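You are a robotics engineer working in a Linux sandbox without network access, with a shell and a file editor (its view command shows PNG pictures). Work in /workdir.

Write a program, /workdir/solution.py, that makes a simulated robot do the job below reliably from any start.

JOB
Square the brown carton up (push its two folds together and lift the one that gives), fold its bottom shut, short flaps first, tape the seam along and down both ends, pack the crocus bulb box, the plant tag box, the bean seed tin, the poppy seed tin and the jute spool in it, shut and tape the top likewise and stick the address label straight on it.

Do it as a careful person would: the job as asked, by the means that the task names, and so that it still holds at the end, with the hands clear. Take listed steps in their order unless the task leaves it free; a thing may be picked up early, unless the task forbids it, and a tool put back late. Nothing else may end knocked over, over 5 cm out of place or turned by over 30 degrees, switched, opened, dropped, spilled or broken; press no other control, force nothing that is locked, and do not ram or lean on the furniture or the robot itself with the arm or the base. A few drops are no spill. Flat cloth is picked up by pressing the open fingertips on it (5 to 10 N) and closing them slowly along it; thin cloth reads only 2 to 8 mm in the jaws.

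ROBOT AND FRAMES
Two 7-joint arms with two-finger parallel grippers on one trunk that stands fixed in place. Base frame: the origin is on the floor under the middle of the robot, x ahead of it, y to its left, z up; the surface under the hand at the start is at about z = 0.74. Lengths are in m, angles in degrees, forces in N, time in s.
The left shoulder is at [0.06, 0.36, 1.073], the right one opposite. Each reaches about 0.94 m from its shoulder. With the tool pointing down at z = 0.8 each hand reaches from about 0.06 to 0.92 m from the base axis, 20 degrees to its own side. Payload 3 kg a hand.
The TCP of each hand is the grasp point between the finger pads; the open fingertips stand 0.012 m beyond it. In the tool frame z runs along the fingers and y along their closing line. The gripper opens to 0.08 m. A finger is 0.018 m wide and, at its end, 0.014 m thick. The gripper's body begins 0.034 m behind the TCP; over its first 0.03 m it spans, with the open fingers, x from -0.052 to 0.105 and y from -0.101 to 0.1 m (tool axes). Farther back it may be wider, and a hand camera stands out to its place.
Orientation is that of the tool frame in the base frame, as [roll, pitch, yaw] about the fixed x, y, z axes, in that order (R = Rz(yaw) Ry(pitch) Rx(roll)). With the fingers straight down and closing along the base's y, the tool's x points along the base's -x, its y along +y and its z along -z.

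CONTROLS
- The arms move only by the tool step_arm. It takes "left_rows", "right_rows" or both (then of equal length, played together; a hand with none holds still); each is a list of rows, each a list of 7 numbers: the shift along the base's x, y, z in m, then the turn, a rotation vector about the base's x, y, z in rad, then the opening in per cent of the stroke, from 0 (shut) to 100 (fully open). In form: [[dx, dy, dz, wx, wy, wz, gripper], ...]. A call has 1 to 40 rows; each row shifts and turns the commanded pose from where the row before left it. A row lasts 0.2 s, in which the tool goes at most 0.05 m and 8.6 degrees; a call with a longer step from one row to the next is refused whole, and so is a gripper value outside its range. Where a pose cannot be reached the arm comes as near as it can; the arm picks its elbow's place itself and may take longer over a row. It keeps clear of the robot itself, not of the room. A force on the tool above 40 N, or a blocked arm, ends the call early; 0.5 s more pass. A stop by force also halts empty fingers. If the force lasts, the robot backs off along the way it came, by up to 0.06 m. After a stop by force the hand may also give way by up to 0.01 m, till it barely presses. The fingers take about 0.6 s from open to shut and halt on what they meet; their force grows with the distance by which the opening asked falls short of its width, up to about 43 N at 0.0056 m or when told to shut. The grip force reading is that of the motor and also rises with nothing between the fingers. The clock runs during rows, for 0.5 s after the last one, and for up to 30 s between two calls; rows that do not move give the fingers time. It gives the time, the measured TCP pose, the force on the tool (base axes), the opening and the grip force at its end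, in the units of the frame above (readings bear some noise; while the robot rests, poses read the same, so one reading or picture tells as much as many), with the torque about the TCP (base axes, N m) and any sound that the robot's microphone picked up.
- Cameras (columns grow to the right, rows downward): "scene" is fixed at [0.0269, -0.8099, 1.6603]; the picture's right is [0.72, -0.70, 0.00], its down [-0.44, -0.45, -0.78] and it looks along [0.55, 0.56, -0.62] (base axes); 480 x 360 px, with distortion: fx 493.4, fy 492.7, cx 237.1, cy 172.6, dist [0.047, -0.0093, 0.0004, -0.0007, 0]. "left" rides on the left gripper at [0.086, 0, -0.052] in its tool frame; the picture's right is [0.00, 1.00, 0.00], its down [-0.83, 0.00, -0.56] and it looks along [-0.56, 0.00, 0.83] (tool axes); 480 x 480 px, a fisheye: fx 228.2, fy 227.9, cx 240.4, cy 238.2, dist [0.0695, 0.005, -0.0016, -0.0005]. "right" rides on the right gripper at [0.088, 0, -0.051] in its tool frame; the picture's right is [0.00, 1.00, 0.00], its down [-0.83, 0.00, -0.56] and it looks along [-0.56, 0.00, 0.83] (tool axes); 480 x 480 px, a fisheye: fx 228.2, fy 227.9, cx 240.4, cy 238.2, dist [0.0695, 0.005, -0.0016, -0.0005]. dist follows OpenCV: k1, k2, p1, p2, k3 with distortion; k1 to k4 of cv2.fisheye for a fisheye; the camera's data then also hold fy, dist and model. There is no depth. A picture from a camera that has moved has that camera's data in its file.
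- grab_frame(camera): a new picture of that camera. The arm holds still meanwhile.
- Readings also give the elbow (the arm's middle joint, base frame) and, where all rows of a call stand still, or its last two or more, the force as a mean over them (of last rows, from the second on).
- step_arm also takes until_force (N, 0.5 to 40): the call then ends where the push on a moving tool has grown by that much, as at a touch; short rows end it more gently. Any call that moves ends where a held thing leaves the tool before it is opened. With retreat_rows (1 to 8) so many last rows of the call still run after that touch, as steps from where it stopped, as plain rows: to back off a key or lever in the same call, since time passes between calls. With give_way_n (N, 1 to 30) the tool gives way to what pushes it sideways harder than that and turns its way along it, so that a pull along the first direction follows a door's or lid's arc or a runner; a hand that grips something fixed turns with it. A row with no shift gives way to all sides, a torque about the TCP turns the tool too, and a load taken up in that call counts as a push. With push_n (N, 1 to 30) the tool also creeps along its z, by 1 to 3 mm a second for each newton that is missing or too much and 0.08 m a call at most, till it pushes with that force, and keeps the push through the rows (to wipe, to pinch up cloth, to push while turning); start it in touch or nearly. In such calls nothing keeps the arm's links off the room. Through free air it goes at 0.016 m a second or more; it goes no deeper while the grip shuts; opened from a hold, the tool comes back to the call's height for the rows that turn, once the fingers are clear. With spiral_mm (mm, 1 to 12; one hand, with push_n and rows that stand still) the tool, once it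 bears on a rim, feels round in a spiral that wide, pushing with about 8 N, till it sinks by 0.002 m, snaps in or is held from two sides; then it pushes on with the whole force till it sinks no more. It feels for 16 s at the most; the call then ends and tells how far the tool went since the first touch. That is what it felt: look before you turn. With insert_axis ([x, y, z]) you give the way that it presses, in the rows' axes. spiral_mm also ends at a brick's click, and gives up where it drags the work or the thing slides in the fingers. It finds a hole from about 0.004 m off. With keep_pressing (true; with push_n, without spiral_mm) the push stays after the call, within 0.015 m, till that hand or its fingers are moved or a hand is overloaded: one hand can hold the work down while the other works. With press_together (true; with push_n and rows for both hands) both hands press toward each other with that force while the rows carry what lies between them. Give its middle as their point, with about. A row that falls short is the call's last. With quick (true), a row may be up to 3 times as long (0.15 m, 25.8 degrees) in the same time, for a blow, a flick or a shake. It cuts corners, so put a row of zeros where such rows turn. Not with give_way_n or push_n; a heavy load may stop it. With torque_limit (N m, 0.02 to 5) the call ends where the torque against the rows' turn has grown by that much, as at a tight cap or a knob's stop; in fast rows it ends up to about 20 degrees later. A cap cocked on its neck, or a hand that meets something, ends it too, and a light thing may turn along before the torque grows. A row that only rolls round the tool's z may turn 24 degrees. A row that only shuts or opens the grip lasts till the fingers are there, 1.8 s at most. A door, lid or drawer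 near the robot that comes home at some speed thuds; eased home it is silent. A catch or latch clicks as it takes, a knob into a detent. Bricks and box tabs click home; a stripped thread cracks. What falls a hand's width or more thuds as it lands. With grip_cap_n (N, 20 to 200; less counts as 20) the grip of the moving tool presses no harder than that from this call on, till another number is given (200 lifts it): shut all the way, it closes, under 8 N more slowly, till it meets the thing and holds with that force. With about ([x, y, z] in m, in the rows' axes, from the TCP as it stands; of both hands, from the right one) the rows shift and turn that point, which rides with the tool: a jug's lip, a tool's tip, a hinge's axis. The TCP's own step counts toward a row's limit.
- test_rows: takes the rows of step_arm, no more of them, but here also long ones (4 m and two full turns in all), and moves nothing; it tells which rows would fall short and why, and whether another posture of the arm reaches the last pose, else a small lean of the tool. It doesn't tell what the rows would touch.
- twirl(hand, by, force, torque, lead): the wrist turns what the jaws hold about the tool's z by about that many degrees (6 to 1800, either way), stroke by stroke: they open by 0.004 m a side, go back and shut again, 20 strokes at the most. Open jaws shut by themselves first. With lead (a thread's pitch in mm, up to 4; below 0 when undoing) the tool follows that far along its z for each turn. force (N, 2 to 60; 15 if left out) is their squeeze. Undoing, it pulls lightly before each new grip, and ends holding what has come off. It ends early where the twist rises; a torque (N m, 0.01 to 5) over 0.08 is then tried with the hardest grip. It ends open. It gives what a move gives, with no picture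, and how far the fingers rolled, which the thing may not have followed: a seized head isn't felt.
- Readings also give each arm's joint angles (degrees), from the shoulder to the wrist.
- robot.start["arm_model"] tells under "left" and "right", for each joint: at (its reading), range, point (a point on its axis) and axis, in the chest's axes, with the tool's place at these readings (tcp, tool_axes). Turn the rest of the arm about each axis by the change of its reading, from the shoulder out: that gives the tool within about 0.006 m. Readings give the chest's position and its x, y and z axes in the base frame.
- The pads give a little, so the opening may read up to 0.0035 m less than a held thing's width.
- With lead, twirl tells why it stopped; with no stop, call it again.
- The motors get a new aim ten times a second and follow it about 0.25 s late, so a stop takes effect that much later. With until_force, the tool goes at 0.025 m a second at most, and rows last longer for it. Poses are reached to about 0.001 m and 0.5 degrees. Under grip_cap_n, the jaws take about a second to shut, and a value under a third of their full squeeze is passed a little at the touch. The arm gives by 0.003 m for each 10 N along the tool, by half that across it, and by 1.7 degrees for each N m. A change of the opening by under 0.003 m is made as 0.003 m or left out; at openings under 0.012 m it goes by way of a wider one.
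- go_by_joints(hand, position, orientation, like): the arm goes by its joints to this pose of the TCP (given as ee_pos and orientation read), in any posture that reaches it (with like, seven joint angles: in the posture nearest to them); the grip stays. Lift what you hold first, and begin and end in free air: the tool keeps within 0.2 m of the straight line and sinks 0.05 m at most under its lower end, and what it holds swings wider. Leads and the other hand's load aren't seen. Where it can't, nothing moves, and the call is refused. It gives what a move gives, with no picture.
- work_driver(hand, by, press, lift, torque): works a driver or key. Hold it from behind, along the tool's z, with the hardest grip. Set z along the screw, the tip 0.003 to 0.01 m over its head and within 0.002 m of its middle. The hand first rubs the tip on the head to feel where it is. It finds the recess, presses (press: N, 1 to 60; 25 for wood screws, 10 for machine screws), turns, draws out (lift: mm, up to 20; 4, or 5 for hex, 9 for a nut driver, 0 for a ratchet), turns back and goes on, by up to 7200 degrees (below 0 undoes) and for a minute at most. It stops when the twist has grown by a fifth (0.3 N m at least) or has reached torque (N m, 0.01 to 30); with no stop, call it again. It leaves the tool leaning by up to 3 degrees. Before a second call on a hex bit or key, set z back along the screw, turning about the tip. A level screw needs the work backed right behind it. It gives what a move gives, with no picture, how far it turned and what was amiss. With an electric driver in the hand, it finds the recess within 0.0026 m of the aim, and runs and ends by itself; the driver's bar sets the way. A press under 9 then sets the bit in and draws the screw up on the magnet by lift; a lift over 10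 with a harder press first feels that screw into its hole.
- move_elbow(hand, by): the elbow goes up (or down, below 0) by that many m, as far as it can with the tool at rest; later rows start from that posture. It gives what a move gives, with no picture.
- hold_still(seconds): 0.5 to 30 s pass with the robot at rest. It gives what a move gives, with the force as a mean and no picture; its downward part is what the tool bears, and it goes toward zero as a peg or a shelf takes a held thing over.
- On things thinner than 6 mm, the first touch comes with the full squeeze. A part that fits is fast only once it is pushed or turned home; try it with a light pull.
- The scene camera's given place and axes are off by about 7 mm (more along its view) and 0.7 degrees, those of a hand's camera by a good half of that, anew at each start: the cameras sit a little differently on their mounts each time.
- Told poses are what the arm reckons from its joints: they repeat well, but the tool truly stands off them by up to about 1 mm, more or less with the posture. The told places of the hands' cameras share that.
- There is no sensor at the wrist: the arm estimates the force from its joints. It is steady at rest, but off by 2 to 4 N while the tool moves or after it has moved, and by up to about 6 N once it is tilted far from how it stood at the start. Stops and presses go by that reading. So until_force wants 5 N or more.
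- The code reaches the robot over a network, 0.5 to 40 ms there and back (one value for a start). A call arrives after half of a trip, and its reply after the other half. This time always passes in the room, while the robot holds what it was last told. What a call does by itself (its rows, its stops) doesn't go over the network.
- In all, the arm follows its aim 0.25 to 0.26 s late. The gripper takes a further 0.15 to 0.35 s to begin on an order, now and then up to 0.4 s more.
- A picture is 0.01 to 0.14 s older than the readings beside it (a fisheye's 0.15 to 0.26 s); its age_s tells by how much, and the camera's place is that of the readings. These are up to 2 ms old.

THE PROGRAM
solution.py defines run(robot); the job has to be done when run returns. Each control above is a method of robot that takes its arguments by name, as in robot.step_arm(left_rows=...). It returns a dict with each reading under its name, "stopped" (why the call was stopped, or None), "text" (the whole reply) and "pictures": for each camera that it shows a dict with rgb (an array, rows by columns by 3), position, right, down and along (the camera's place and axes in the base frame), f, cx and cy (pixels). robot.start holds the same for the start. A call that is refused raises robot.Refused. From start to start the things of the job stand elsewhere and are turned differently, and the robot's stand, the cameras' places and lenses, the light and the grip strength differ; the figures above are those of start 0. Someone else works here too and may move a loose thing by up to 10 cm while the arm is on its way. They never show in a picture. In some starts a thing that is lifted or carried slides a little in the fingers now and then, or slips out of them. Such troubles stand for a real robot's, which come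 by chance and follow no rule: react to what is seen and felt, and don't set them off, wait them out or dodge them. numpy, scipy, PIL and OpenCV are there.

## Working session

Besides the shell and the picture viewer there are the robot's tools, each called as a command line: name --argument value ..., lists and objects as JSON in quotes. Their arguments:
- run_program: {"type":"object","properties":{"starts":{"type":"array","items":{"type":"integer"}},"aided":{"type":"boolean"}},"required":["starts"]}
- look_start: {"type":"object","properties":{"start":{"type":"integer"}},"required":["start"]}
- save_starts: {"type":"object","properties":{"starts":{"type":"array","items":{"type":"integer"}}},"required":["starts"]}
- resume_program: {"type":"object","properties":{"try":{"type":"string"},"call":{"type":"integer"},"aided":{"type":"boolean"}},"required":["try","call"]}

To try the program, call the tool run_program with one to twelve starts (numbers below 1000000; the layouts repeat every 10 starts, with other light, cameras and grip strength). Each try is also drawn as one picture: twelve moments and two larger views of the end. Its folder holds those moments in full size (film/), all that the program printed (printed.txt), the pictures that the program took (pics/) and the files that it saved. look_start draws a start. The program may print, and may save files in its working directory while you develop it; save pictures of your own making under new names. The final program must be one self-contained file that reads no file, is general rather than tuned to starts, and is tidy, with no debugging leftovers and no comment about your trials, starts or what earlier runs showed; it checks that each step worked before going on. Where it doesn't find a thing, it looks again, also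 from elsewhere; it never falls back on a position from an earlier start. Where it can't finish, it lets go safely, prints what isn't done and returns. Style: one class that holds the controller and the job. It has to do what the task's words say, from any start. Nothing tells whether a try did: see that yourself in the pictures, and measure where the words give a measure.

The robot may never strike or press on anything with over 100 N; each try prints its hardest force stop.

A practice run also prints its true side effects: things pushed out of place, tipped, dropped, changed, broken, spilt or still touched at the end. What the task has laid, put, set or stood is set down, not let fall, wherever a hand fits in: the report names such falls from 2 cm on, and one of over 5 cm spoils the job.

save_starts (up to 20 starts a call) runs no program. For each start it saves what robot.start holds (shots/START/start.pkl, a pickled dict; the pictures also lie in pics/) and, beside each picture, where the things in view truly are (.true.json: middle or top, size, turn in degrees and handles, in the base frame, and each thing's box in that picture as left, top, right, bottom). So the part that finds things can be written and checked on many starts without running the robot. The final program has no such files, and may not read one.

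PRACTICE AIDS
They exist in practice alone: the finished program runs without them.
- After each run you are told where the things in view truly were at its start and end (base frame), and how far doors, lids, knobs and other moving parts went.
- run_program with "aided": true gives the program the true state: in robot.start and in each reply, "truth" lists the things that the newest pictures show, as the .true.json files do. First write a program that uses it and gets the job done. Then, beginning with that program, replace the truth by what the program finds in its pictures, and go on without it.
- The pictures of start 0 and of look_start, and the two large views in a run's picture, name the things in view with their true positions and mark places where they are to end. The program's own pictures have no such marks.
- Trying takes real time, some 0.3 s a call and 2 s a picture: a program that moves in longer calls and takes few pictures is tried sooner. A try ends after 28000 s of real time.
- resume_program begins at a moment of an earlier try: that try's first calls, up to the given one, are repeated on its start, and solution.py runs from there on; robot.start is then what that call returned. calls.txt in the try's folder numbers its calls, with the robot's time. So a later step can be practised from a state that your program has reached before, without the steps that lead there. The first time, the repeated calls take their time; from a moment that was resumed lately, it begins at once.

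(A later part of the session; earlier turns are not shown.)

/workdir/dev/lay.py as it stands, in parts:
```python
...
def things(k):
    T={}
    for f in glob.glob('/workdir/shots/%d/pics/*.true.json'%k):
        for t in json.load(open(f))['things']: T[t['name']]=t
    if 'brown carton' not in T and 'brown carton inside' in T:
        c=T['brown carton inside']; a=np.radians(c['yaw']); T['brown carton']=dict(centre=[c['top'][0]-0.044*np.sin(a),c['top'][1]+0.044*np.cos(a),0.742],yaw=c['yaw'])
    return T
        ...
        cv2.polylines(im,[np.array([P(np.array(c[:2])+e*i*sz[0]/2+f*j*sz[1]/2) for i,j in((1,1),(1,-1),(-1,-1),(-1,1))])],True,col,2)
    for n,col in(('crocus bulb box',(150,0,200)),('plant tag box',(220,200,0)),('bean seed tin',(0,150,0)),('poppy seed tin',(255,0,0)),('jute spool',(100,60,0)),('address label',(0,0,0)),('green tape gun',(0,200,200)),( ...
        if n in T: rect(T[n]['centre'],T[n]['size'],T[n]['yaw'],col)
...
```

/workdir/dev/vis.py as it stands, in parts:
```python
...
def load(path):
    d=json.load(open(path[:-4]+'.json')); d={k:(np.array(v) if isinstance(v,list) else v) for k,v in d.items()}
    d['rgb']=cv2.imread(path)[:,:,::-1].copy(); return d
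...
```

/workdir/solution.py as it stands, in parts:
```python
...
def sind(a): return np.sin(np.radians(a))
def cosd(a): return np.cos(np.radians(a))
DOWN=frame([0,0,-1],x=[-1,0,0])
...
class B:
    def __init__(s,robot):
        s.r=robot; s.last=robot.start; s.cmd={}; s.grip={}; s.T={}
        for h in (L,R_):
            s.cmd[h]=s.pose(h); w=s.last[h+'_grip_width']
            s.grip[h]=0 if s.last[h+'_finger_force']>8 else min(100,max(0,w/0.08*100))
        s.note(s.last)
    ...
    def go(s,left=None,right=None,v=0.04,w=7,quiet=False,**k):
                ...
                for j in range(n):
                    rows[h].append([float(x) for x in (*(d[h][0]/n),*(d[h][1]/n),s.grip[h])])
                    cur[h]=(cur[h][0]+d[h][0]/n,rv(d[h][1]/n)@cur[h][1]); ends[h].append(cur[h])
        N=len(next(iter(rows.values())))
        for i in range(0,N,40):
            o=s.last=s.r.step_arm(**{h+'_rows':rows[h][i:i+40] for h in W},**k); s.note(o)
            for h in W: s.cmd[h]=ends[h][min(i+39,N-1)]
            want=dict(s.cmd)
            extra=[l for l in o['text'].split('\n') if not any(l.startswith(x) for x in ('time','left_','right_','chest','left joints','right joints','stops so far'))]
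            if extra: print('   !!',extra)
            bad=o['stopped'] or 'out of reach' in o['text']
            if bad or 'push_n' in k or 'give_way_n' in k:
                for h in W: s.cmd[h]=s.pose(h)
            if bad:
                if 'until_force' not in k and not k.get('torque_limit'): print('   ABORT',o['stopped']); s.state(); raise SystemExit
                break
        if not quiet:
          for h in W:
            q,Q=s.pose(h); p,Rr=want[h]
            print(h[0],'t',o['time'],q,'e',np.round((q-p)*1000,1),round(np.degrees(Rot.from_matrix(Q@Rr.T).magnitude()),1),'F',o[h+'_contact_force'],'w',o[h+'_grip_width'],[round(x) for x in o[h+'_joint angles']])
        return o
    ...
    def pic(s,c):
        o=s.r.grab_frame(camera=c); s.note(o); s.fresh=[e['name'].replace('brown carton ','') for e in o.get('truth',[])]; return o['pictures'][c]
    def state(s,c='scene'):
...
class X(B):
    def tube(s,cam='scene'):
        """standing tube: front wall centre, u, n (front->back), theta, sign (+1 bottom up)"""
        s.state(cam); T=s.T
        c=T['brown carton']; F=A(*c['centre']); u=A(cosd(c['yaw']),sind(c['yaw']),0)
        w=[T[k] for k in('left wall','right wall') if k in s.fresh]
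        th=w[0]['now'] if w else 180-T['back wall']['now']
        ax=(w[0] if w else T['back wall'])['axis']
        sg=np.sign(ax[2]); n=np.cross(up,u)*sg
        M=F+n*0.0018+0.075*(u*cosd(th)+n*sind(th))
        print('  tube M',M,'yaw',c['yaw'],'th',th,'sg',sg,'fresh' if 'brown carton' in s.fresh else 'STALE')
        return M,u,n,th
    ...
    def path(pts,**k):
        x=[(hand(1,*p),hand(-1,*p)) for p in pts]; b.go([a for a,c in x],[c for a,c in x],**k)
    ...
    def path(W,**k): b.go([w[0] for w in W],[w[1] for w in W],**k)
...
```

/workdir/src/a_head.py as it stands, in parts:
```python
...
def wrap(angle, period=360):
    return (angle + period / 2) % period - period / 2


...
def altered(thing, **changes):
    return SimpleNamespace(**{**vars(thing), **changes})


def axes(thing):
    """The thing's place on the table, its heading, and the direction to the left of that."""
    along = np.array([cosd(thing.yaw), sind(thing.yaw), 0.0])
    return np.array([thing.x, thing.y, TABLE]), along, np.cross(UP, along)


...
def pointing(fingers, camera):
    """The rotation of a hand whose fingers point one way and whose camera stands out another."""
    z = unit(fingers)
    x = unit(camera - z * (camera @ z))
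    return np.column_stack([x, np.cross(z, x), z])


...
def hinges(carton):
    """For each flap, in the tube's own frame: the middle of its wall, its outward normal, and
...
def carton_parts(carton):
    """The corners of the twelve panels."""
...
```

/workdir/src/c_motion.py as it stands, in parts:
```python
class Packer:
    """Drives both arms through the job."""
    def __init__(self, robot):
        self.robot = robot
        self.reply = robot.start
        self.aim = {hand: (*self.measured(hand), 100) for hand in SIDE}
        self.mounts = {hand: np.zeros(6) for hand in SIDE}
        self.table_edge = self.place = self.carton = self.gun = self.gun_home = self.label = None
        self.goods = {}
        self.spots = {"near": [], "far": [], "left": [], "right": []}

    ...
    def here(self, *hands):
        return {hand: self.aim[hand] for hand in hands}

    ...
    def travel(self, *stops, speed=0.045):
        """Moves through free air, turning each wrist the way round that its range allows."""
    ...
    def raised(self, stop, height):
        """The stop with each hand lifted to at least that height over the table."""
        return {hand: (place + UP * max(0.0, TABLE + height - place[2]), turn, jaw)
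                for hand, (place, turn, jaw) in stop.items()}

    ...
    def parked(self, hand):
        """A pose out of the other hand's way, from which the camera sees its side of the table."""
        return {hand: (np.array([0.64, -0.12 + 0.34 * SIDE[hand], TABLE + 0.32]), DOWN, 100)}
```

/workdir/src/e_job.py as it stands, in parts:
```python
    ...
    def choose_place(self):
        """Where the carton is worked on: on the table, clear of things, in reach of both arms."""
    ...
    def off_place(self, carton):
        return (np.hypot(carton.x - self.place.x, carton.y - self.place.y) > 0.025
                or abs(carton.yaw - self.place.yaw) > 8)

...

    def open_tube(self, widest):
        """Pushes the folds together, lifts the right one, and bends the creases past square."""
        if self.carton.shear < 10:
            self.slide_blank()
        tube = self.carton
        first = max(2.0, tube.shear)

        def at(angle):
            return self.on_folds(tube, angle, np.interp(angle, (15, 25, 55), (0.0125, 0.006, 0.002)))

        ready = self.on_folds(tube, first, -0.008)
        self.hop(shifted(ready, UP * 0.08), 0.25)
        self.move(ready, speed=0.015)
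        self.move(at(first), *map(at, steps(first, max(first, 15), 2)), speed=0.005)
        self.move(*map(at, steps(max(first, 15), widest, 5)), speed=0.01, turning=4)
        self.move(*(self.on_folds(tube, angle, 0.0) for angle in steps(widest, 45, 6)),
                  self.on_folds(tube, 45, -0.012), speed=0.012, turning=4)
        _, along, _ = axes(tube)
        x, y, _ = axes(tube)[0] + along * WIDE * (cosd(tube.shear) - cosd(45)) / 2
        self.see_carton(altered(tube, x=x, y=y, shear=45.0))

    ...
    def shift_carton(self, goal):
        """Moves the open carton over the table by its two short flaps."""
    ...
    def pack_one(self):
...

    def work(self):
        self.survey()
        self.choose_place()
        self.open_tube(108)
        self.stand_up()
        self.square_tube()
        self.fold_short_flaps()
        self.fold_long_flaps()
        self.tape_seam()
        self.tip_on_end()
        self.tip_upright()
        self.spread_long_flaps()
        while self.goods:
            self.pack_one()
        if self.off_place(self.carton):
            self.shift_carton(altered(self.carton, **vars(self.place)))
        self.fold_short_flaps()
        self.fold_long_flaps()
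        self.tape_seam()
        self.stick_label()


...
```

```bash
cd /workdir; cat > src/d_see.py <<'EOF'
    # ---------------------------------------------------------------- looking

    def look(self, *hands):
        return [self.robot.grab_frame(camera=hand)["pictures"][hand] for hand in hands]

    @staticmethod
    def overlook(thing, height):
        """Both hands over a thing, with their cameras looking at it from either side."""
        return {hand: (axes(thing)[0] + ACROSS * side * 0.12 + UP * height,
                       pointing(-UP, ACROSS * side), 100) for hand, side in SIDE.items()}

    def survey(self):
        middle = SimpleNamespace(x=0.68, y=-0.14, yaw=0.0)
        self.hop({hand: (np.array([0.62, -0.14 + 0.2 * side, TABLE + 0.34]), DOWN, 100)
                  for hand, side in SIDE.items()}, 0.3)
        views = self.look(*SIDE)
        self.travel(self.overlook(middle, 0.34))
        views += self.look(*SIDE)
        self.find_all(views)

    def see_carton(self, guess):
        top = max(part[:, 2].max() for part in carton_parts(guess)) - TABLE
        self.travel(self.raised(self.here(*SIDE), top + 0.04),
                    self.overlook(guess, max(0.28, top + 0.13)))
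        self.carton = self.find_carton(self.look(*SIDE), guess)

    def see_gun(self):
        self.gun = self.find_gun(self.look(RIGHT))

    def see_good(self, name, hand):
        self.goods[name] = self.find_good(self.look(hand), name)

    def see_label(self):
        self.label = self.find_label(self.look(RIGHT))

EOF
cat > dev/aid.py <<'EOF'


# ======================================================================= development hooks
import builtins, pickle, base64, sys, traceback, time, json
np.set_printoptions(precision=4, suppress=True, linewidth=200)
_print = builtins.print
def log(*a):
    with open('log.txt', 'a') as f: _print(*a, file=f)
def print(*a):
    _print(*a); log('PRINT', *a)
def short(t):
    if t is None: return 'None'
    return ' '.join('%s=%s' % (k, ('%.4f' % v if k in 'xy' else '%.1f' % v) if isinstance(v, float) else v) for k, v in vars(t).items() if k not in ('size',))

class Spy:
    def __init__(s, robot, n):
        s.r = robot; s.start = robot.start; s.Refused = robot.Refused; s.n = n; s.T = {}; s.fresh = {}; s.npic = 0
        s.note(robot.start)
    def note(s, o):
        for e in o.get('truth') or []:
            k = e['name'].replace('brown carton ', ''); s.T[k] = e; s.fresh[k] = e
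    def __getattr__(s, name):
        f = getattr(s.r, name)
        def call(**k):
            o = f(**k); s.n += 1
            st = [x.name for x in traceback.extract_stack()[:-1] if x.name not in ('move', 'travel', 'hop', 'grip', '<listcomp>', 'call')]
            fr = [x for x in traceback.extract_stack()[:-1] if x.name not in ('move', 'travel', 'hop', 'grip', '<listcomp>', 'call')][-1]
            if name == 'grab_frame':
                s.note(o); return o
            s.fresh = {}
            extra = [l for l in o['text'].split('\n') if l and not any(l.startswith(x) for x in ('time', 'left_', 'right_', 'chest', 'left joints', 'right joints', 'stops so far'))]
            hs = [h for h in SIDE if h + '_rows' in k or k.get('hand') == h]
            log('  %d %s:%d t%.0f' % (s.n, fr.name, fr.lineno, o['time']), ' | '.join('%s %s F%s w%.1f j%s' % (h[0], np.round(np.array(o[h + '_ee_pos']) * 1000).astype(int).tolist(), np.round(o[h + '_contact_force']).astype(int).tolist(), o[h + '_grip_width'] * 1000, [round(x) for x in o[h + '_joint angles']]) for h in hs).replace(', ', ','), '!! %s' % extra if extra else '')
            return o
        return call

def truth_carton(F, guess):
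    wall = dict(right='front', left='back', far='left' if guess.taped else 'right', near='right' if guess.taped else 'left')
    end = 'top' if guess.taped else 'bottom'
    c = altered(guess)
    for n in FLAPS:
        e = F.get('%s %s flap' % (wall[n], end))
        if e: setattr(c, n, float(e['now']))
    sh = [F[k]['now'] for k in ('left wall', 'right wall') if k in F] + [180 - F[k]['now'] for k in ('back wall',) if k in F]
    if sh: c.shear = float(180 - sh[0] if c.taped else sh[0])
    obs = []
    for i, n in enumerate(hinges(c)):
        for j, k in enumerate(('brown carton' if n == 'right' else wall[n] + ' wall', '%s %s flap' % (wall[n], end))):
            if k in F: obs.append((3 * i + j, np.array(F[k]['centre'])))
    if len(obs) < 2: return None, None
    def res(v):
        P = carton_parts(altered(c, x=v[0], y=v[1], yaw=v[2]))
        return np.concatenate([P[i].mean(0) - p for i, p in obs])
    r = least_squares(res, [c.x, c.y, c.yaw], x_scale=[0.01, 0.01, 5])
    return altered(c, x=float(r.x[0]), y=float(r.x[1]), yaw=float(r.x[2])), np.abs(r.fun).max()

def truth_good(e, name):
    size = GOODS[name]; axis = None if name.endswith('box') else 2
    if e['tilt'] > 20: log('   TILTED', name, e)
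    return SimpleNamespace(x=e['centre'][0], y=e['centre'][1], yaw=float(e['yaw']), size=size, axis=axis)
def truth_gun(e):
    h = e['handles'][0]; a = float(e['yaw'])
    return SimpleNamespace(x=h[0] + 0.052 * cosd(a), y=h[1] + 0.052 * sind(a), yaw=a)
def truth_label(e):
    return SimpleNamespace(x=e['centre'][0], y=e['centre'][1], yaw=float(wrap(e['yaw'] + 90, 180)))

class Aided(Packer):
    def keep(s, kind, views, **k):
        s.robot.npic += 1
        vs = [{**v, 'rgb': cv2.imencode('.png', np.ascontiguousarray(v['rgb']))[1].tobytes()} for v in views]
        with open('see_%03d_%s.pkl' % (s.robot.n, kind), 'wb') as f: pickle.dump(dict(kind=kind, views=vs, T=s.robot.T, fresh=s.robot.fresh, **k), f)
    def need(s, *names):
        if any(n not in s.robot.fresh for n in names): s.robot.grab_frame(camera='scene')
        for n in names:
            if n not in s.robot.fresh: log('   STALE', n)
    def find_all(s, views):
        s.robot.fresh = dict(s.robot.T); T = s.robot.T
        s.carton, e = truth_carton(T, SimpleNamespace(x=0.66, y=-0.15, yaw=float(T['inside']['yaw']), shear=2.0, stance=LYING, taped=False, **dict.fromkeys(FLAPS, 0.0)))
        s.goods = {n: truth_good(T[n], n) for n in GOODS}
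        s.gun = s.gun_home = truth_gun(T['green tape gun']); s.label = truth_label(T['address label'])
        s.table_edge = 0.558 if abs(s.carton.x - EDGE8[0]) + abs(s.carton.y - EDGE8[1]) < 0.02 else 0.515
        log('SURVEY', short(s.carton), 'edge', s.table_edge, '\n  gun', short(s.gun), '\n  label', short(s.label))
        s.keep('all', views, carton=s.carton)
    def find_carton(s, views, guess):
        c, e = truth_carton(s.robot.fresh, guess)
        if c is None or e > 0.004:
            s.robot.grab_frame(camera='scene'); c, e = truth_carton(s.robot.fresh, guess)
        log('SEE', short(c), 'res %.4f' % e, ' off %.1f %.1f %.1f' % ((c.x - guess.x) * 1000, (c.y - guess.y) * 1000, c.yaw - guess.yaw))
        s.keep('carton', views, guess=guess, carton=c)
        for n, g in list(s.goods.items()):
            if n in s.robot.fresh:
                t = truth_good(s.robot.fresh[n], n); d = np.hypot(t.x - g.x, t.y - g.y)
                if d > 0.003: log('   MOVED', n, '%.3f' % d); s.goods[n] = t
        if e > 0.015: raise SystemExit('carton is not as modelled')
        return c
    def find_gun(s, views):
        s.need('green tape gun'); g = truth_gun(s.robot.T['green tape gun']); log('SEE gun', short(g), 'was', short(s.gun)); s.keep('gun', views, guess=s.gun, gun=g); return g
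    def find_good(s, views, name):
        s.need(name); g = truth_good(s.robot.T[name], name); log('SEE', name, short(g), 'was', short(s.goods[name])); s.keep('good', views, name=name, guess=s.goods[name], good=g); return g
    def find_label(s, views):
        s.need('address label'); g = truth_label(s.robot.T['address label']); log('SEE label', short(g), 'was', short(s.label)); s.keep('label', views, guess=s.label, label=g); return g

def checkpointed(name):
    f = getattr(Packer, name)
    def g(s, *a, **k):
        if not getattr(s, '_depth', 0):
            state = {k: v for k, v in vars(s).items() if k not in ('robot', 'reply')}
            with open('state_%03d.pkl' % s.robot.n, 'wb') as fh: pickle.dump(state, fh)
            log('STEP', name, 'call', s.robot.n)
        s._depth = getattr(s, '_depth', 0) + 1
        try: return f(s, *a, **k)
        finally: s._depth -= 1
    g.__name__ = name; g.__doc__ = f.__doc__
    setattr(Aided, name, g)
for _n in STEPS: checkpointed(_n)

def run(robot):
    p = Aided(Spy(robot, RESUME_CALL))
    if RESUME: vars(p).update(pickle.loads(base64.b64decode(RESUME)))
    try: p.work()
    except BaseException as e:
        log('EXC', ''.join(traceback.format_exception(e)[-4:]))
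        for c in ('scene', 'left', 'right'): p.robot.grab_frame(camera=c)
    log('END', p.robot.n)
EOF
cat > dev/mk.py <<'EOF'
"""mk.py [final | RUN CALL]: builds solution.py"""
import sys, glob, base64, os
os.chdir('/workdir')
src = ''.join(open(f).read() for f in sorted(glob.glob('src/*.py')))
if sys.argv[1:] != ['final']:
    state, call = None, 0
    if len(sys.argv) > 2:
        call = int(sys.argv[2]); state = base64.b64encode(open(glob.glob('runs/%s*/state_%03d.pkl' % (sys.argv[1], call))[0], 'rb').read())
    src += '\nRESUME, RESUME_CALL = %r, %d\n' % (state, call) + open('dev/conf.py').read() + open('dev/aid.py').read()
open('solution.py', 'w').write(src)
compile(src, 'solution.py', 'exec')
EOF
python3 - <<'EOF'
import sys; sys.path.insert(0,'/workdir/dev')
import numpy as np
from lay import things
for k in range(10):
    T={**things(k+10),**things(k)}; c=T['brown carton']; a=np.radians(c['yaw'])
    print(k, np.round(np.array(c['centre'][:2])+0.075*np.array([np.cos(a),np.sin(a)]),3), c['yaw'], 'gun', T['green tape gun']['centre'], T['green tape gun']['yaw'], 'label', T.get('address label',{}).get('centre'), T.get('address label',{}).get('yaw'))
EOF
head -12 runs/042_start6/calls.txt; tail -3 runs/042_start6/calls.txt; cat shots/6/pics/000_left.json
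```

```text
1 3.3 s step_arm
2 4.9 s step_arm
3 6.6 s step_arm
4 7.3 s step_arm
5 8.1 s step_arm
6 8.8 s step_arm
7 9.7 s step_arm
8 10.7 s step_arm
9 10.7 s grab_frame
10 11.8 s step_arm
11 11.9 s grab_frame
12 13.0 s step_arm
316 412.5 s step_arm
317 412.6 s grab_frame
318 412.6 s grab_frame
{"position": [0.5949, 0.1395, 1.0551], "right": [-0.0, 1.0, 0.0004], "down": [0.8268, -0.0002, 0.5624], "along": [0.5624, 0.0003, -0.8268], "f": 228.2, "cx": 240.4, "cy": 238.2, "fy": 227.9, "dist": [0.0695, 0.005, -0.0016, -0.0005], "model": "fisheye", "age_s": 0.181}Traceback (most recent call last):
  File "<stdin>", line 6, in <module>
KeyError: 'green tape gun'
```

```bash
cd /workdir; python3 - <<'EOF'
import sys; sys.path.insert(0,'/workdir/dev')
import numpy as np, pickle
from lay import things
for k in range(10):
    T={**things(k+10),**things(k)}; c=T['brown carton']; a=np.radians(c['yaw']); g=T.get('green tape gun',{})
    s=pickle.load(open('shots/%d/start.pkl'%k,'rb'))
    print(k, np.round(np.array(c['centre'][:2])+0.075*np.array([np.cos(a),np.sin(a)]),3), c['yaw'], 'gun', g.get('centre'), g.get('yaw'), 'label', T.get('address label',{}).get('centre'), T.get('address label',{}).get('yaw'), np.round(s['left_ee_pos'],2), np.round(s['right_ee_pos'],2))
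EOF
```

```text
0 [ 0.649 -0.143] -94.0 gun None None label [0.91, -0.312, 0.815] -73.0 [0.61 0.27 0.99] [ 0.58 -0.17  1.08]
1 [ 0.657 -0.213] -93.0 gun None None label [0.94, -0.28, 0.815] -90.0 [0.53 0.23 1.08] [ 0.55 -0.27  1.06]
2 [ 0.668 -0.182] -72.0 gun None None label [0.876, -0.299, 0.815] -107.0 [0.58 0.2  1.08] [ 0.45 -0.26  1.06]
3 [ 0.669 -0.139] -112.0 gun [0.734, -0.47, 0.769] -1.0 label [0.931, -0.277, 0.815] -93.0 [0.51 0.26 1.  ] [ 0.55 -0.17  1.06]
4 [ 0.739 -0.211] -94.0 gun [0.748, -0.545, 0.769] 13.0 label [0.919, -0.362, 0.815] -93.0 [0.59 0.22 1.02] [ 0.34 -0.67  1.03]
5 [ 0.666 -0.188] -66.0 gun None None label [0.947, -0.299, 0.815] -102.0 [0.52 0.24 1.  ] [ 0.59 -0.29  1.04]
6 [ 0.634 -0.248] -84.0 gun None None label [0.922, -0.396, 0.815] -90.0 [0.68 0.14 1.  ] [ 0.47 -0.27  1.07]
7 [ 0.631 -0.169] -82.0 gun None None label [0.935, -0.281, 0.815] -84.0 [0.48 0.19 1.07] [ 0.48 -0.27  0.99]
8 [ 0.753 -0.151] -83.0 gun None None label [0.955, -0.297, 0.815] -117.0 [0.51 0.21 1.03] [ 0.53 -0.25  1.02]
9 [ 0.707 -0.002] -106.0 gun None None label [0.903, -0.228, 0.815] -92.0 [0.55 0.35 1.04] [ 0.52 -0.16  1.03]
```

```bash
cd /workdir; cat > dev/conf.py <<'EOF'
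EDGE8 = (0.753, -0.151)
STEPS = 'survey open_tube stand_up square_tube fold_short_flaps fold_long_flaps tape_seam tip_on_end tip_upright spread_long_flaps pack_one stick_label'.split()
EOF
python3 - <<'EOF'
import re
p='/workdir/src/e_job.py'; s=open(p).read()
i=s.index('    def work(self):')
s=s[:i]+'''    def pack(self):
        while self.goods:
            self.pack_one()
        if self.off_place(self.carton):
            self.shift_carton(altered(self.carton, **vars(self.place)))

    def work(self):
        stages = [self.survey, self.open_tube, self.stand_up, self.square_tube,
                  self.fold_short_flaps, self.fold_long_flaps, self.tape_seam,
                  self.tip_on_end, self.tip_upright, self.spread_long_flaps, self.pack,
                  self.fold_short_flaps, self.fold_long_flaps, self.tape_seam, self.stick_label]
        while self.stage < len(stages):
            stages[self.stage]()
            self.stage += 1


def run(robot):
    Packer(robot).work()
'''
s=s.replace("def open_tube(self, widest):","def open_tube(self, widest=108):")
open(p,'w').write(s)
p='/workdir/src/c_motion.py'; s=open(p).read()
s=s.replace("        self.goods = {}\n","        self.stage = 0\n        self.goods = {}\n")
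open(p,'w').write(s)
p='/workdir/src/d_see.py'; s=open(p).read()
s=s.replace("        self.find_all(views)\n","        self.find_all(views)\n        self.choose_place()\n")
open(p,'w').write(s)
EOF
cat > dev/show.sh <<'EOF'
#!/bin/bash
# show.sh [RUN] [pattern]: log of a run (default: newest), without call lines unless pattern given
r=$(ls -td /workdir/runs/${1}*/ | head -1); echo $r
if [ -z "$2" ]; then grep -v '^  [0-9]' $r/log.txt | cut -c1-${W:-200}; grep '!!' $r/log.txt | cut -c1-300; else grep -E "$2" $r/log.txt | cut -c1-${W:-200}; fi
EOF
chmod +x dev/show.sh; python3 dev/mk.py; wc -l solution.py
```

```text
1076 solution.py
```

run_program --starts '[6]' --aided true

```text
start 6: the program ran to its end; ended at 5 s after 9 calls; force stops 0; side effects: none; picture: runs/043_start6/film.png
truly, at the start (base frame, m): brown carton middle [0.626, -0.173, 0.742], turned -84.0 degrees; crocus bulb box middle [0.869, -0.008, 0.76], turned -49.0 degrees; brown carton inside top [0.582, -0.178, 0.818], turned -84.0 degrees; plant tag box middle [0.745, 0.189, 0.752], turned 18.0 degrees; bean seed tin middle [0.597, 0.163, 0.756], turned 68.0 degrees; poppy seed tin middle [0.841, 0.138, 0.754], turned 164.0 degrees; jute spool middle [0.836, -0.171, 0.76], turned 46.0 degrees; address label middle [0.922, -0.396, 0.815], turned -90.0 degrees; brown carton back bottom flap middle [0.554, -0.332, 0.751], turned to 0.0 degrees (shut 90.0, open 0.0); brown carton front bottom flap middle [0.538, -0.183, 0.742], turned to 0.0 degrees (shut 90.0, open 0.0); brown carton left bottom flap middle [0.538, -0.147, 0.748], turned to 0.0 degrees (shut 90.0, open 0.0); brown carton back wall middle [0.642, -0.322, 0.751], turned to 178.0 degrees (shut 90.0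, open 0.0); brown carton left top flap middle [0.707, -0.129, 0.748], turned to 0.0 degrees (shut 90.0, open 0.0); brown carton left wall middle [0.622, -0.138, 0.748], turned to 2.0 degrees (shut 90.0, open 0.0); brown carton right wall middle [0.646, -0.357, 0.744], turned to 2.0 degrees (shut 90.0, open 0.0); brown carton front top flap middle [0.714, -0.163, 0.742], turned to 0.0 degrees (shut 90.0, open 0.0)
truly, at the end (base frame, m): brown carton middle [0.626, -0.173, 0.742], turned -84.0 degrees; crocus bulb box middle [0.869, -0.008, 0.76], turned -49.0 degrees; brown carton inside top [0.582, -0.178, 0.818], turned -84.0 degrees; plant tag box middle [0.745, 0.189, 0.752], turned 18.0 degrees; bean seed tin middle [0.597, 0.163, 0.756], turned 68.0 degrees; poppy seed tin middle [0.841, 0.138, 0.754], turned 164.0 degrees; jute spool middle [0.836, -0.171, 0.76], turned 46.0 degrees; address label middle [0.922, -0.396, 0.815], turned -90.0 degrees; brown carton back wall middle [0.642, -0.322, 0.751], turned to 178.0 degrees (shut 90.0, open 0.0); brown carton back top flap middle [0.731, -0.312, 0.751], turned to 0.0 degrees (shut 90.0, open 0.0); brown carton left top flap middle [0.707, -0.129, 0.748], turned to 0.0 degrees (shut 90.0, open 0.0); brown carton right wall middle [0.646, -0.357, 0.744], turned to 2.0 degrees (shut 90.0, open 0.0); brown carton front top flap middle [0.714, -0.163, 0.742], turned to 0.0 degrees (shut 90.0, open 0.0); brown carton left wall middle [0.622, -0.138, 0.748], turned to 2.0 degrees (shut 90.0, open 0.0); brown carton back bottom flap middle [0.554, -0.332, 0.751], turned to 0.0 degrees (shut 90.0, open 0.0); brown carton front bottom flap middle [0.538, -0.183, 0.742], turned to 0.0 degrees (shut 90.0, open 0.0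)
truly, parts that move: brown carton back bottom flap turns from 90 (shut) to 0 (open) degrees: 0 at the start, 0 to 0 on the way, 0 at the end; brown carton front bottom flap turns from 90 (shut) to 0 (open) degrees: 0 at the start, 0 to 0 on the way, 0 at the end; brown carton left bottom flap turns from 90 (shut) to 0 (open) degrees: 0 at the start, 0 to 0 on the way, 0 at the end; brown carton back wall turns from 90 (shut) to 0 (open) degrees: 178 at the start, 178 to 178 on the way, 178 at the end; brown carton left top flap turns from 90 (shut) to 0 (open) degrees: 0 at the start, 0 to 0 on the way, 0 at the end; brown carton left wall turns from 90 (shut) to 0 (open) degrees: 2 at the start, 2 to 2 on the way, 2 at the end; brown carton right wall turns from 90 (shut) to 0 (open) degrees: 2 at the start, 2 to 2 on the way, 2 at the end; brown carton front top flap turns from 90 (shut) to 0 (open) degrees: 0 at the start, 0 to 0 on the way, 0 at the end
```

```bash
cd /workdir; dev/show.sh; python3 dev/vis.py last 3 0.8
```

```text
/workdir/runs/043_start6/
STEP survey call 0
EXC   File "solution.py", line 1063, in g
    try: return f(s, *a, **k)
                ~^^^^^^^^^^^^
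  File "solution.py", line 361, in survey
    self.find_all(views)
    ~~~~~~~~~~~~~^^^^^^^
  File "solution.py", line 1032, in find_all
    s.gun = s.gun_home = truth_gun(T['green tape gun']); s.label = truth_label(T['address label'])
                                   ~^^^^^^^^^^^^^^^^^^
KeyError: 'green tape gun'

END 9
/workdir/runs/043_start6 ['002_left', '003_right', '006_left', '007_right', '008_scene', '009_left', '010_right']
```

View /workdir/v/m.png

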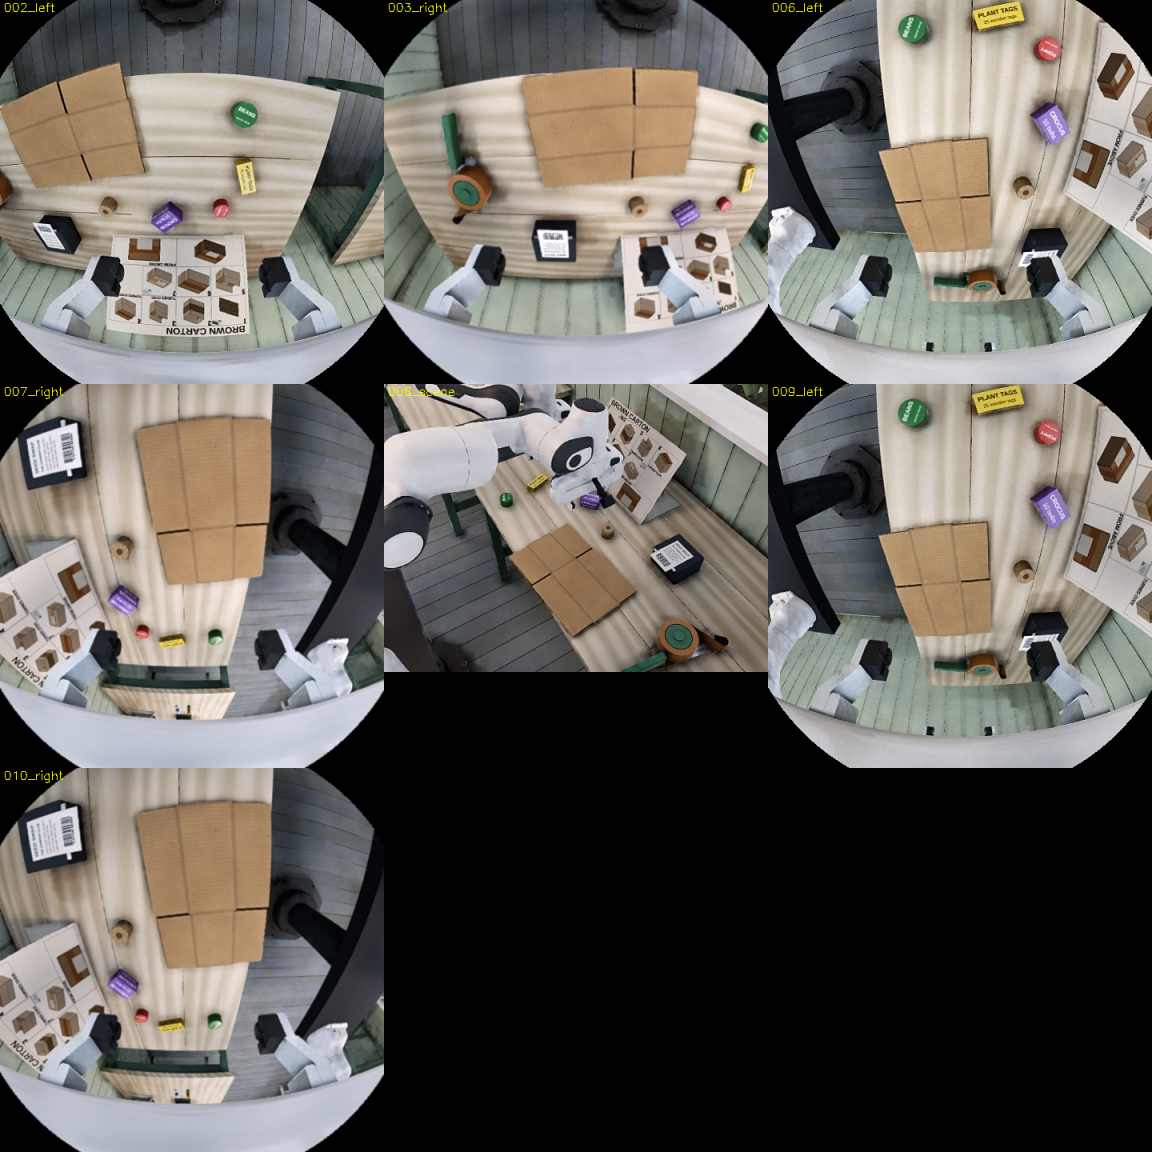

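```bash
cd /workdir; python3 - <<'EOF'
p='/workdir/dev/aid.py'; s=open(p).read()
s=s.replace("""        s.robot.fresh = dict(s.robot.T); T = s.robot.T
""","""        T = s.robot.T
        for y in (-0.55, -0.45, -0.65):
            if 'green tape gun' not in T or 'address label' not in T:
                s.travel({RIGHT: (np.array([0.66, y, 1.02]), DOWN, 100)}); s.look(RIGHT)
        for y in (0.1, -0.05):
            if any(n not in T for n in GOODS):
                s.travel({LEFT: (np.array([0.72, y, 1.05]), DOWN, 100), **s.parked(RIGHT)}); s.look(LEFT)
""")
open(p,'w').write(s)
EOF
python3 dev/mk.py
```

```text
(no output)
```

run_program --starts '[6]' --aided true

```text
start 6: the program ran to its end; ended at 60 s after 30 calls; force stops 0; side effects: none; picture: runs/044_start6/film.png
truly, at the start (base frame, m): brown carton middle [0.626, -0.173, 0.742], turned -84.0 degrees; crocus bulb box middle [0.869, -0.008, 0.76], turned -49.0 degrees; brown carton inside top [0.582, -0.178, 0.818], turned -84.0 degrees; plant tag box middle [0.745, 0.189, 0.752], turned 18.0 degrees; bean seed tin middle [0.597, 0.163, 0.756], turned 68.0 degrees; poppy seed tin middle [0.841, 0.138, 0.754], turned 164.0 degrees; jute spool middle [0.836, -0.171, 0.76], turned 46.0 degrees; address label middle [0.922, -0.396, 0.815], turned -90.0 degrees; brown carton back bottom flap middle [0.554, -0.332, 0.751], turned to 0.0 degrees (shut 90.0, open 0.0); brown carton front bottom flap middle [0.538, -0.183, 0.742], turned to 0.0 degrees (shut 90.0, open 0.0); brown carton left bottom flap middle [0.538, -0.147, 0.748], turned to 0.0 degrees (shut 90.0, open 0.0); brown carton back wall middle [0.642, -0.322, 0.751], turned to 178.0 degrees (shut 90.0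, open 0.0); brown carton left top flap middle [0.707, -0.129, 0.748], turned to 0.0 degrees (shut 90.0, open 0.0); brown carton left wall middle [0.622, -0.138, 0.748], turned to 2.0 degrees (shut 90.0, open 0.0); brown carton right wall middle [0.646, -0.357, 0.744], turned to 2.0 degrees (shut 90.0, open 0.0); brown carton front top flap middle [0.714, -0.163, 0.742], turned to 0.0 degrees (shut 90.0, open 0.0)
truly, at the end (base frame, m): brown carton middle [0.579, -0.188, 0.866], turned 3.0 degrees; crocus bulb box middle [0.869, -0.008, 0.76], turned -49.0 degrees; brown carton inside top [0.576, -0.111, 0.911], turned 3.0 degrees; plant tag box middle [0.745, 0.189, 0.752], turned 18.0 degrees; bean seed tin middle [0.597, 0.163, 0.756], turned 68.0 degrees; poppy seed tin middle [0.841, 0.138, 0.754], turned 164.0 degrees; jute spool middle [0.843, -0.161, 0.76], turned 28.0 degrees; address label middle [0.922, -0.396, 0.815], turned -90.0 degrees; brown carton front bottom flap middle [0.579, -0.188, 0.955], turned to 0.0 degrees (shut 90.0, open 0.0); brown carton back bottom flap middle [0.712, -0.114, 0.955], turned to -1.1 degrees (shut 90.0, open 0.0); brown carton right bottom flap middle [0.756, -0.148, 0.951], turned to -0.0 degrees (shut 90.0, open 0.0); brown carton left bottom flap middle [0.535, -0.154, 0.951], turned to -0.0 degrees (shut 90.0, open 0.0); brown carton back wall middle [0.712, -0.115, 0.866], turned to 154.9 degrees (shut 90.0, open 0.0); brown carton right wall middle [0.756, -0.148, 0.866], turned to 25.1 degrees (shut 90.0, open 0.0); brown carton left wall middle [0.535, -0.155, 0.866], turned to 25.1 degrees (shut 90.0, open 0.0); brown carton front top flap middle [0.579, -0.187, 0.778], turned to 1.3 degrees (shut 90.0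, open 0.0)
truly, parts that move: brown carton back bottom flap turns from 90 (shut) to 0 (open) degrees: 0 at the start, -4.7 to 0 on the way, -1.1 at the end; brown carton front bottom flap turns from 90 (shut) to 0 (open) degrees: 0 at the start, 0 to 0 on the way, 0 at the end; brown carton left bottom flap turns from 90 (shut) to 0 (open) degrees: 0 at the start, 0 to 0 on the way, -0 at the end; brown carton back wall turns from 90 (shut) to 0 (open) degrees: 178 at the start, 116.5 to 178 on the way, 154.9 at the end; brown carton left top flap turns from 90 (shut) to 0 (open) degrees: 0 at the start, 0 to 0 on the way, -0 at the end; brown carton left wall turns from 90 (shut) to 0 (open) degrees: 2 at the start, 2 to 63.6 on the way, 25.1 at the end; brown carton right wall turns from 90 (shut) to 0 (open) degrees: 2 at the start, 2 to 63.5 on the way, 25.1 at the end; brown carton front top flap turns from 90 (shut) to 0 (open) degrees: 0 at the start, 0 to 1.3 on the way, 1.3 at the end
```

```bash
cd /workdir; dev/show.sh
```

```text
/workdir/runs/044_start6/
STEP survey call 0
SURVEY x=0.6339 y=-0.2476 yaw=-83.8 shear=2.0 stance=lying taped=False right=0.0 far=-0.0 left=0.0 near=0.0 edge 0.515 
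  gun x=0.6875 y=-0.6262 yaw=-8.0 
  label x=0.9220 y=-0.3960 yaw=0.0
STEP open_tube call 8
SEE x=0.6389 y=-0.2793 yaw=-83.6 shear=20.2 stance=lying taped=False right=0.0 far=-0.0 left=0.0 near=-0.0 res 0.0006  off 2.6 -9.9 0.1
STEP stand_up call 16
SEE x=0.6455 y=-0.1513 yaw=2.5 shear=25.1 stance=upright taped=False right=0.0 far=-0.0 left=-1.1 near=-0.0 res 0.0015  off 5.5 -11.3 2.5
   MOVED jute spool 0.012
STEP square_tube call 26
EXC   File "solution.py", line 336, in hop
    self.travel(self.raised(self.here(*stop), height), self.raised(stop, height), stop,
    ~~~~~~~~~~~^^^^^^^^^^^^^^^^^^^^^^^^^^^^^^^^^^^^^^^^^^^^^^^^^^^^^^^^^^^^^^^^^^^^^^^^
                speed=speed)
                ^^^^^^^^^^^^
  File "solution.py", line 327, in travel
    self.move(*path, speed=speed, turning=8.3)
    ~~~~~~~~~^^^^^^^^^^^^^^^^^^^^^^^^^^^^^^^^^
  File "solution.py", line 304, in move
    raise RuntimeError(f"a move ended early ({stopped or 'out of reach'})")
RuntimeError: a move ended early (out of reach)

END 30
  27 square_tube:547 t60 l [637,-68,1097] F[-2,0,0] w36.6 j[30,25,11,84,-14,63,-1] | r [651,-219,1094] F[-1,1,0] w36.1 j[-23,24,44,88,-12,87,-117] !! ['left hand out of reach, approached as far as the arm can: row 10 (row 10: the arm would meet the other arm; short by 0.004 m and 4.0 degrees)']
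```

```bash
cd /workdir; dev/show.sh 044 '^  [0-9]'; ls runs/044_start6/film
```

```text
/workdir/runs/044_start6/
  1 survey:356 t2 l [620,60,1080] F[-2,-1,1] w80.0 j[22,15,7,98,-2,68,29] | r [620,-340,1080] F[0,1,1] w80.0 j[2,2,0,115,0,63,2] 
  4 survey:359 t5 l [680,-20,1081] F[0,0,3] w80.0 j[19,36,18,68,-11,78,-53] | r [680,-260,1080] F[0,1,0] w80.0 j[2,14,8,99,-2,67,-80] 
  7 find_all:1032 t8 r [659,-550,1021] F[-1,2,0] w80.0 j[-8,17,-10,104,4,59,-20] 
  9 open_tube:476 t13 l [612,-48,835] F[-1,1,1] w55.9 j[23,42,16,94,-15,46,-39] | r [656,-448,833] F[-1,2,1] w55.9 j[-11,30,3,116,-2,35,-103] 
  10 open_tube:477 t14 l [612,-48,756] F[-1,1,0] w55.9 j[24,51,14,91,-17,40,-38] | r [655,-448,754] F[1,1,0] w55.9 j[-11,40,3,113,-4,27,-102] 
  11 open_tube:478 t17 l [618,-59,754] F[-4,32,6] w56.1 j[26,54,13,86,-17,43,-37] | r [654,-441,782] F[2,-24,3] w55.9 j[-9,35,1,115,-2,29,-102] 
  12 open_tube:479 t24 l [627,-149,756] F[-6,23,4] w55.9 j[18,62,27,83,-10,23,-47] | r [653,-410,892] F[3,-27,10] w55.9 j[-25,26,16,113,20,50,-119] 
  13 open_tube:480 t28 l [616,-85,755] F[-1,0,-1] w55.9 j[28,55,14,83,-16,43,-36] | r [656,-454,846] F[-1,1,0] w55.9 j[-21,30,11,112,10,42,-116] 
  14 see_carton:366 t30 l [636,-150,1020] F[1,0,0] w80.0 j[32,49,18,54,-14,79,-43] | r [636,-389,1021] F[0,1,1] w80.0 j[-13,8,10,116,-2,56,-91] 
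  17 stand_up:513 t37 l [640,219,1060] F[-2,-1,1] w80.0 j[12,9,2,109,0,62,14] | r [484,-318,802] F[0,2,0] w48.1 j[15,34,-22,158,144,99,-86] 
  18 stand_up:515 t39 r [527,-291,798] F[-1,2,-1] w48.1 j[16,34,-18,152,149,93,-84] 
  19 stand_up:516 t40 r [527,-291,798] F[-1,3,-1] w3.2 j[16,34,-18,152,149,93,-84] 
  20 stand_up:517 t46 r [668,-276,983] F[0,1,-1] w3.2 j[20,21,-20,105,35,66,64] 
  21 stand_up:518 t50 r [641,-111,980] F[-1,2,0] w3.2 j[26,36,-6,78,9,91,16] 
  22 stand_up:519 t51 r [641,-112,978] F[-2,2,0] w28.3 j[26,36,-6,78,9,91,16] 
  23 stand_up:520 t52 r [641,-112,1028] F[0,1,0] w28.3 j[26,34,-6,74,8,97,17] 
  24 see_carton:366 t56 l [640,-21,1122] F[-1,0,0] w80.0 j[20,27,18,74,-8,80,-52] | r [641,-259,1122] F[0,3,2] w80.0 j[12,5,-2,104,0,70,-80] 
  27 square_tube:547 t60 l [637,-68,1097] F[-2,0,0] w36.6 j[30,25,11,84,-14,63,-1] | r [651,-219,1094] F[-1,1,0] w36.1 j[-23,24,44,88,-12,87,-117] !! ['left hand out of reach, approached as far as the
00_0s.png
01_5s.png
02_13s.png
03_24s.png
04_30s.png
05_37s.png
06_37s.png
07_46s.png
08_51s.png
09_56s.png
10_60s.png
11_60s.png
```

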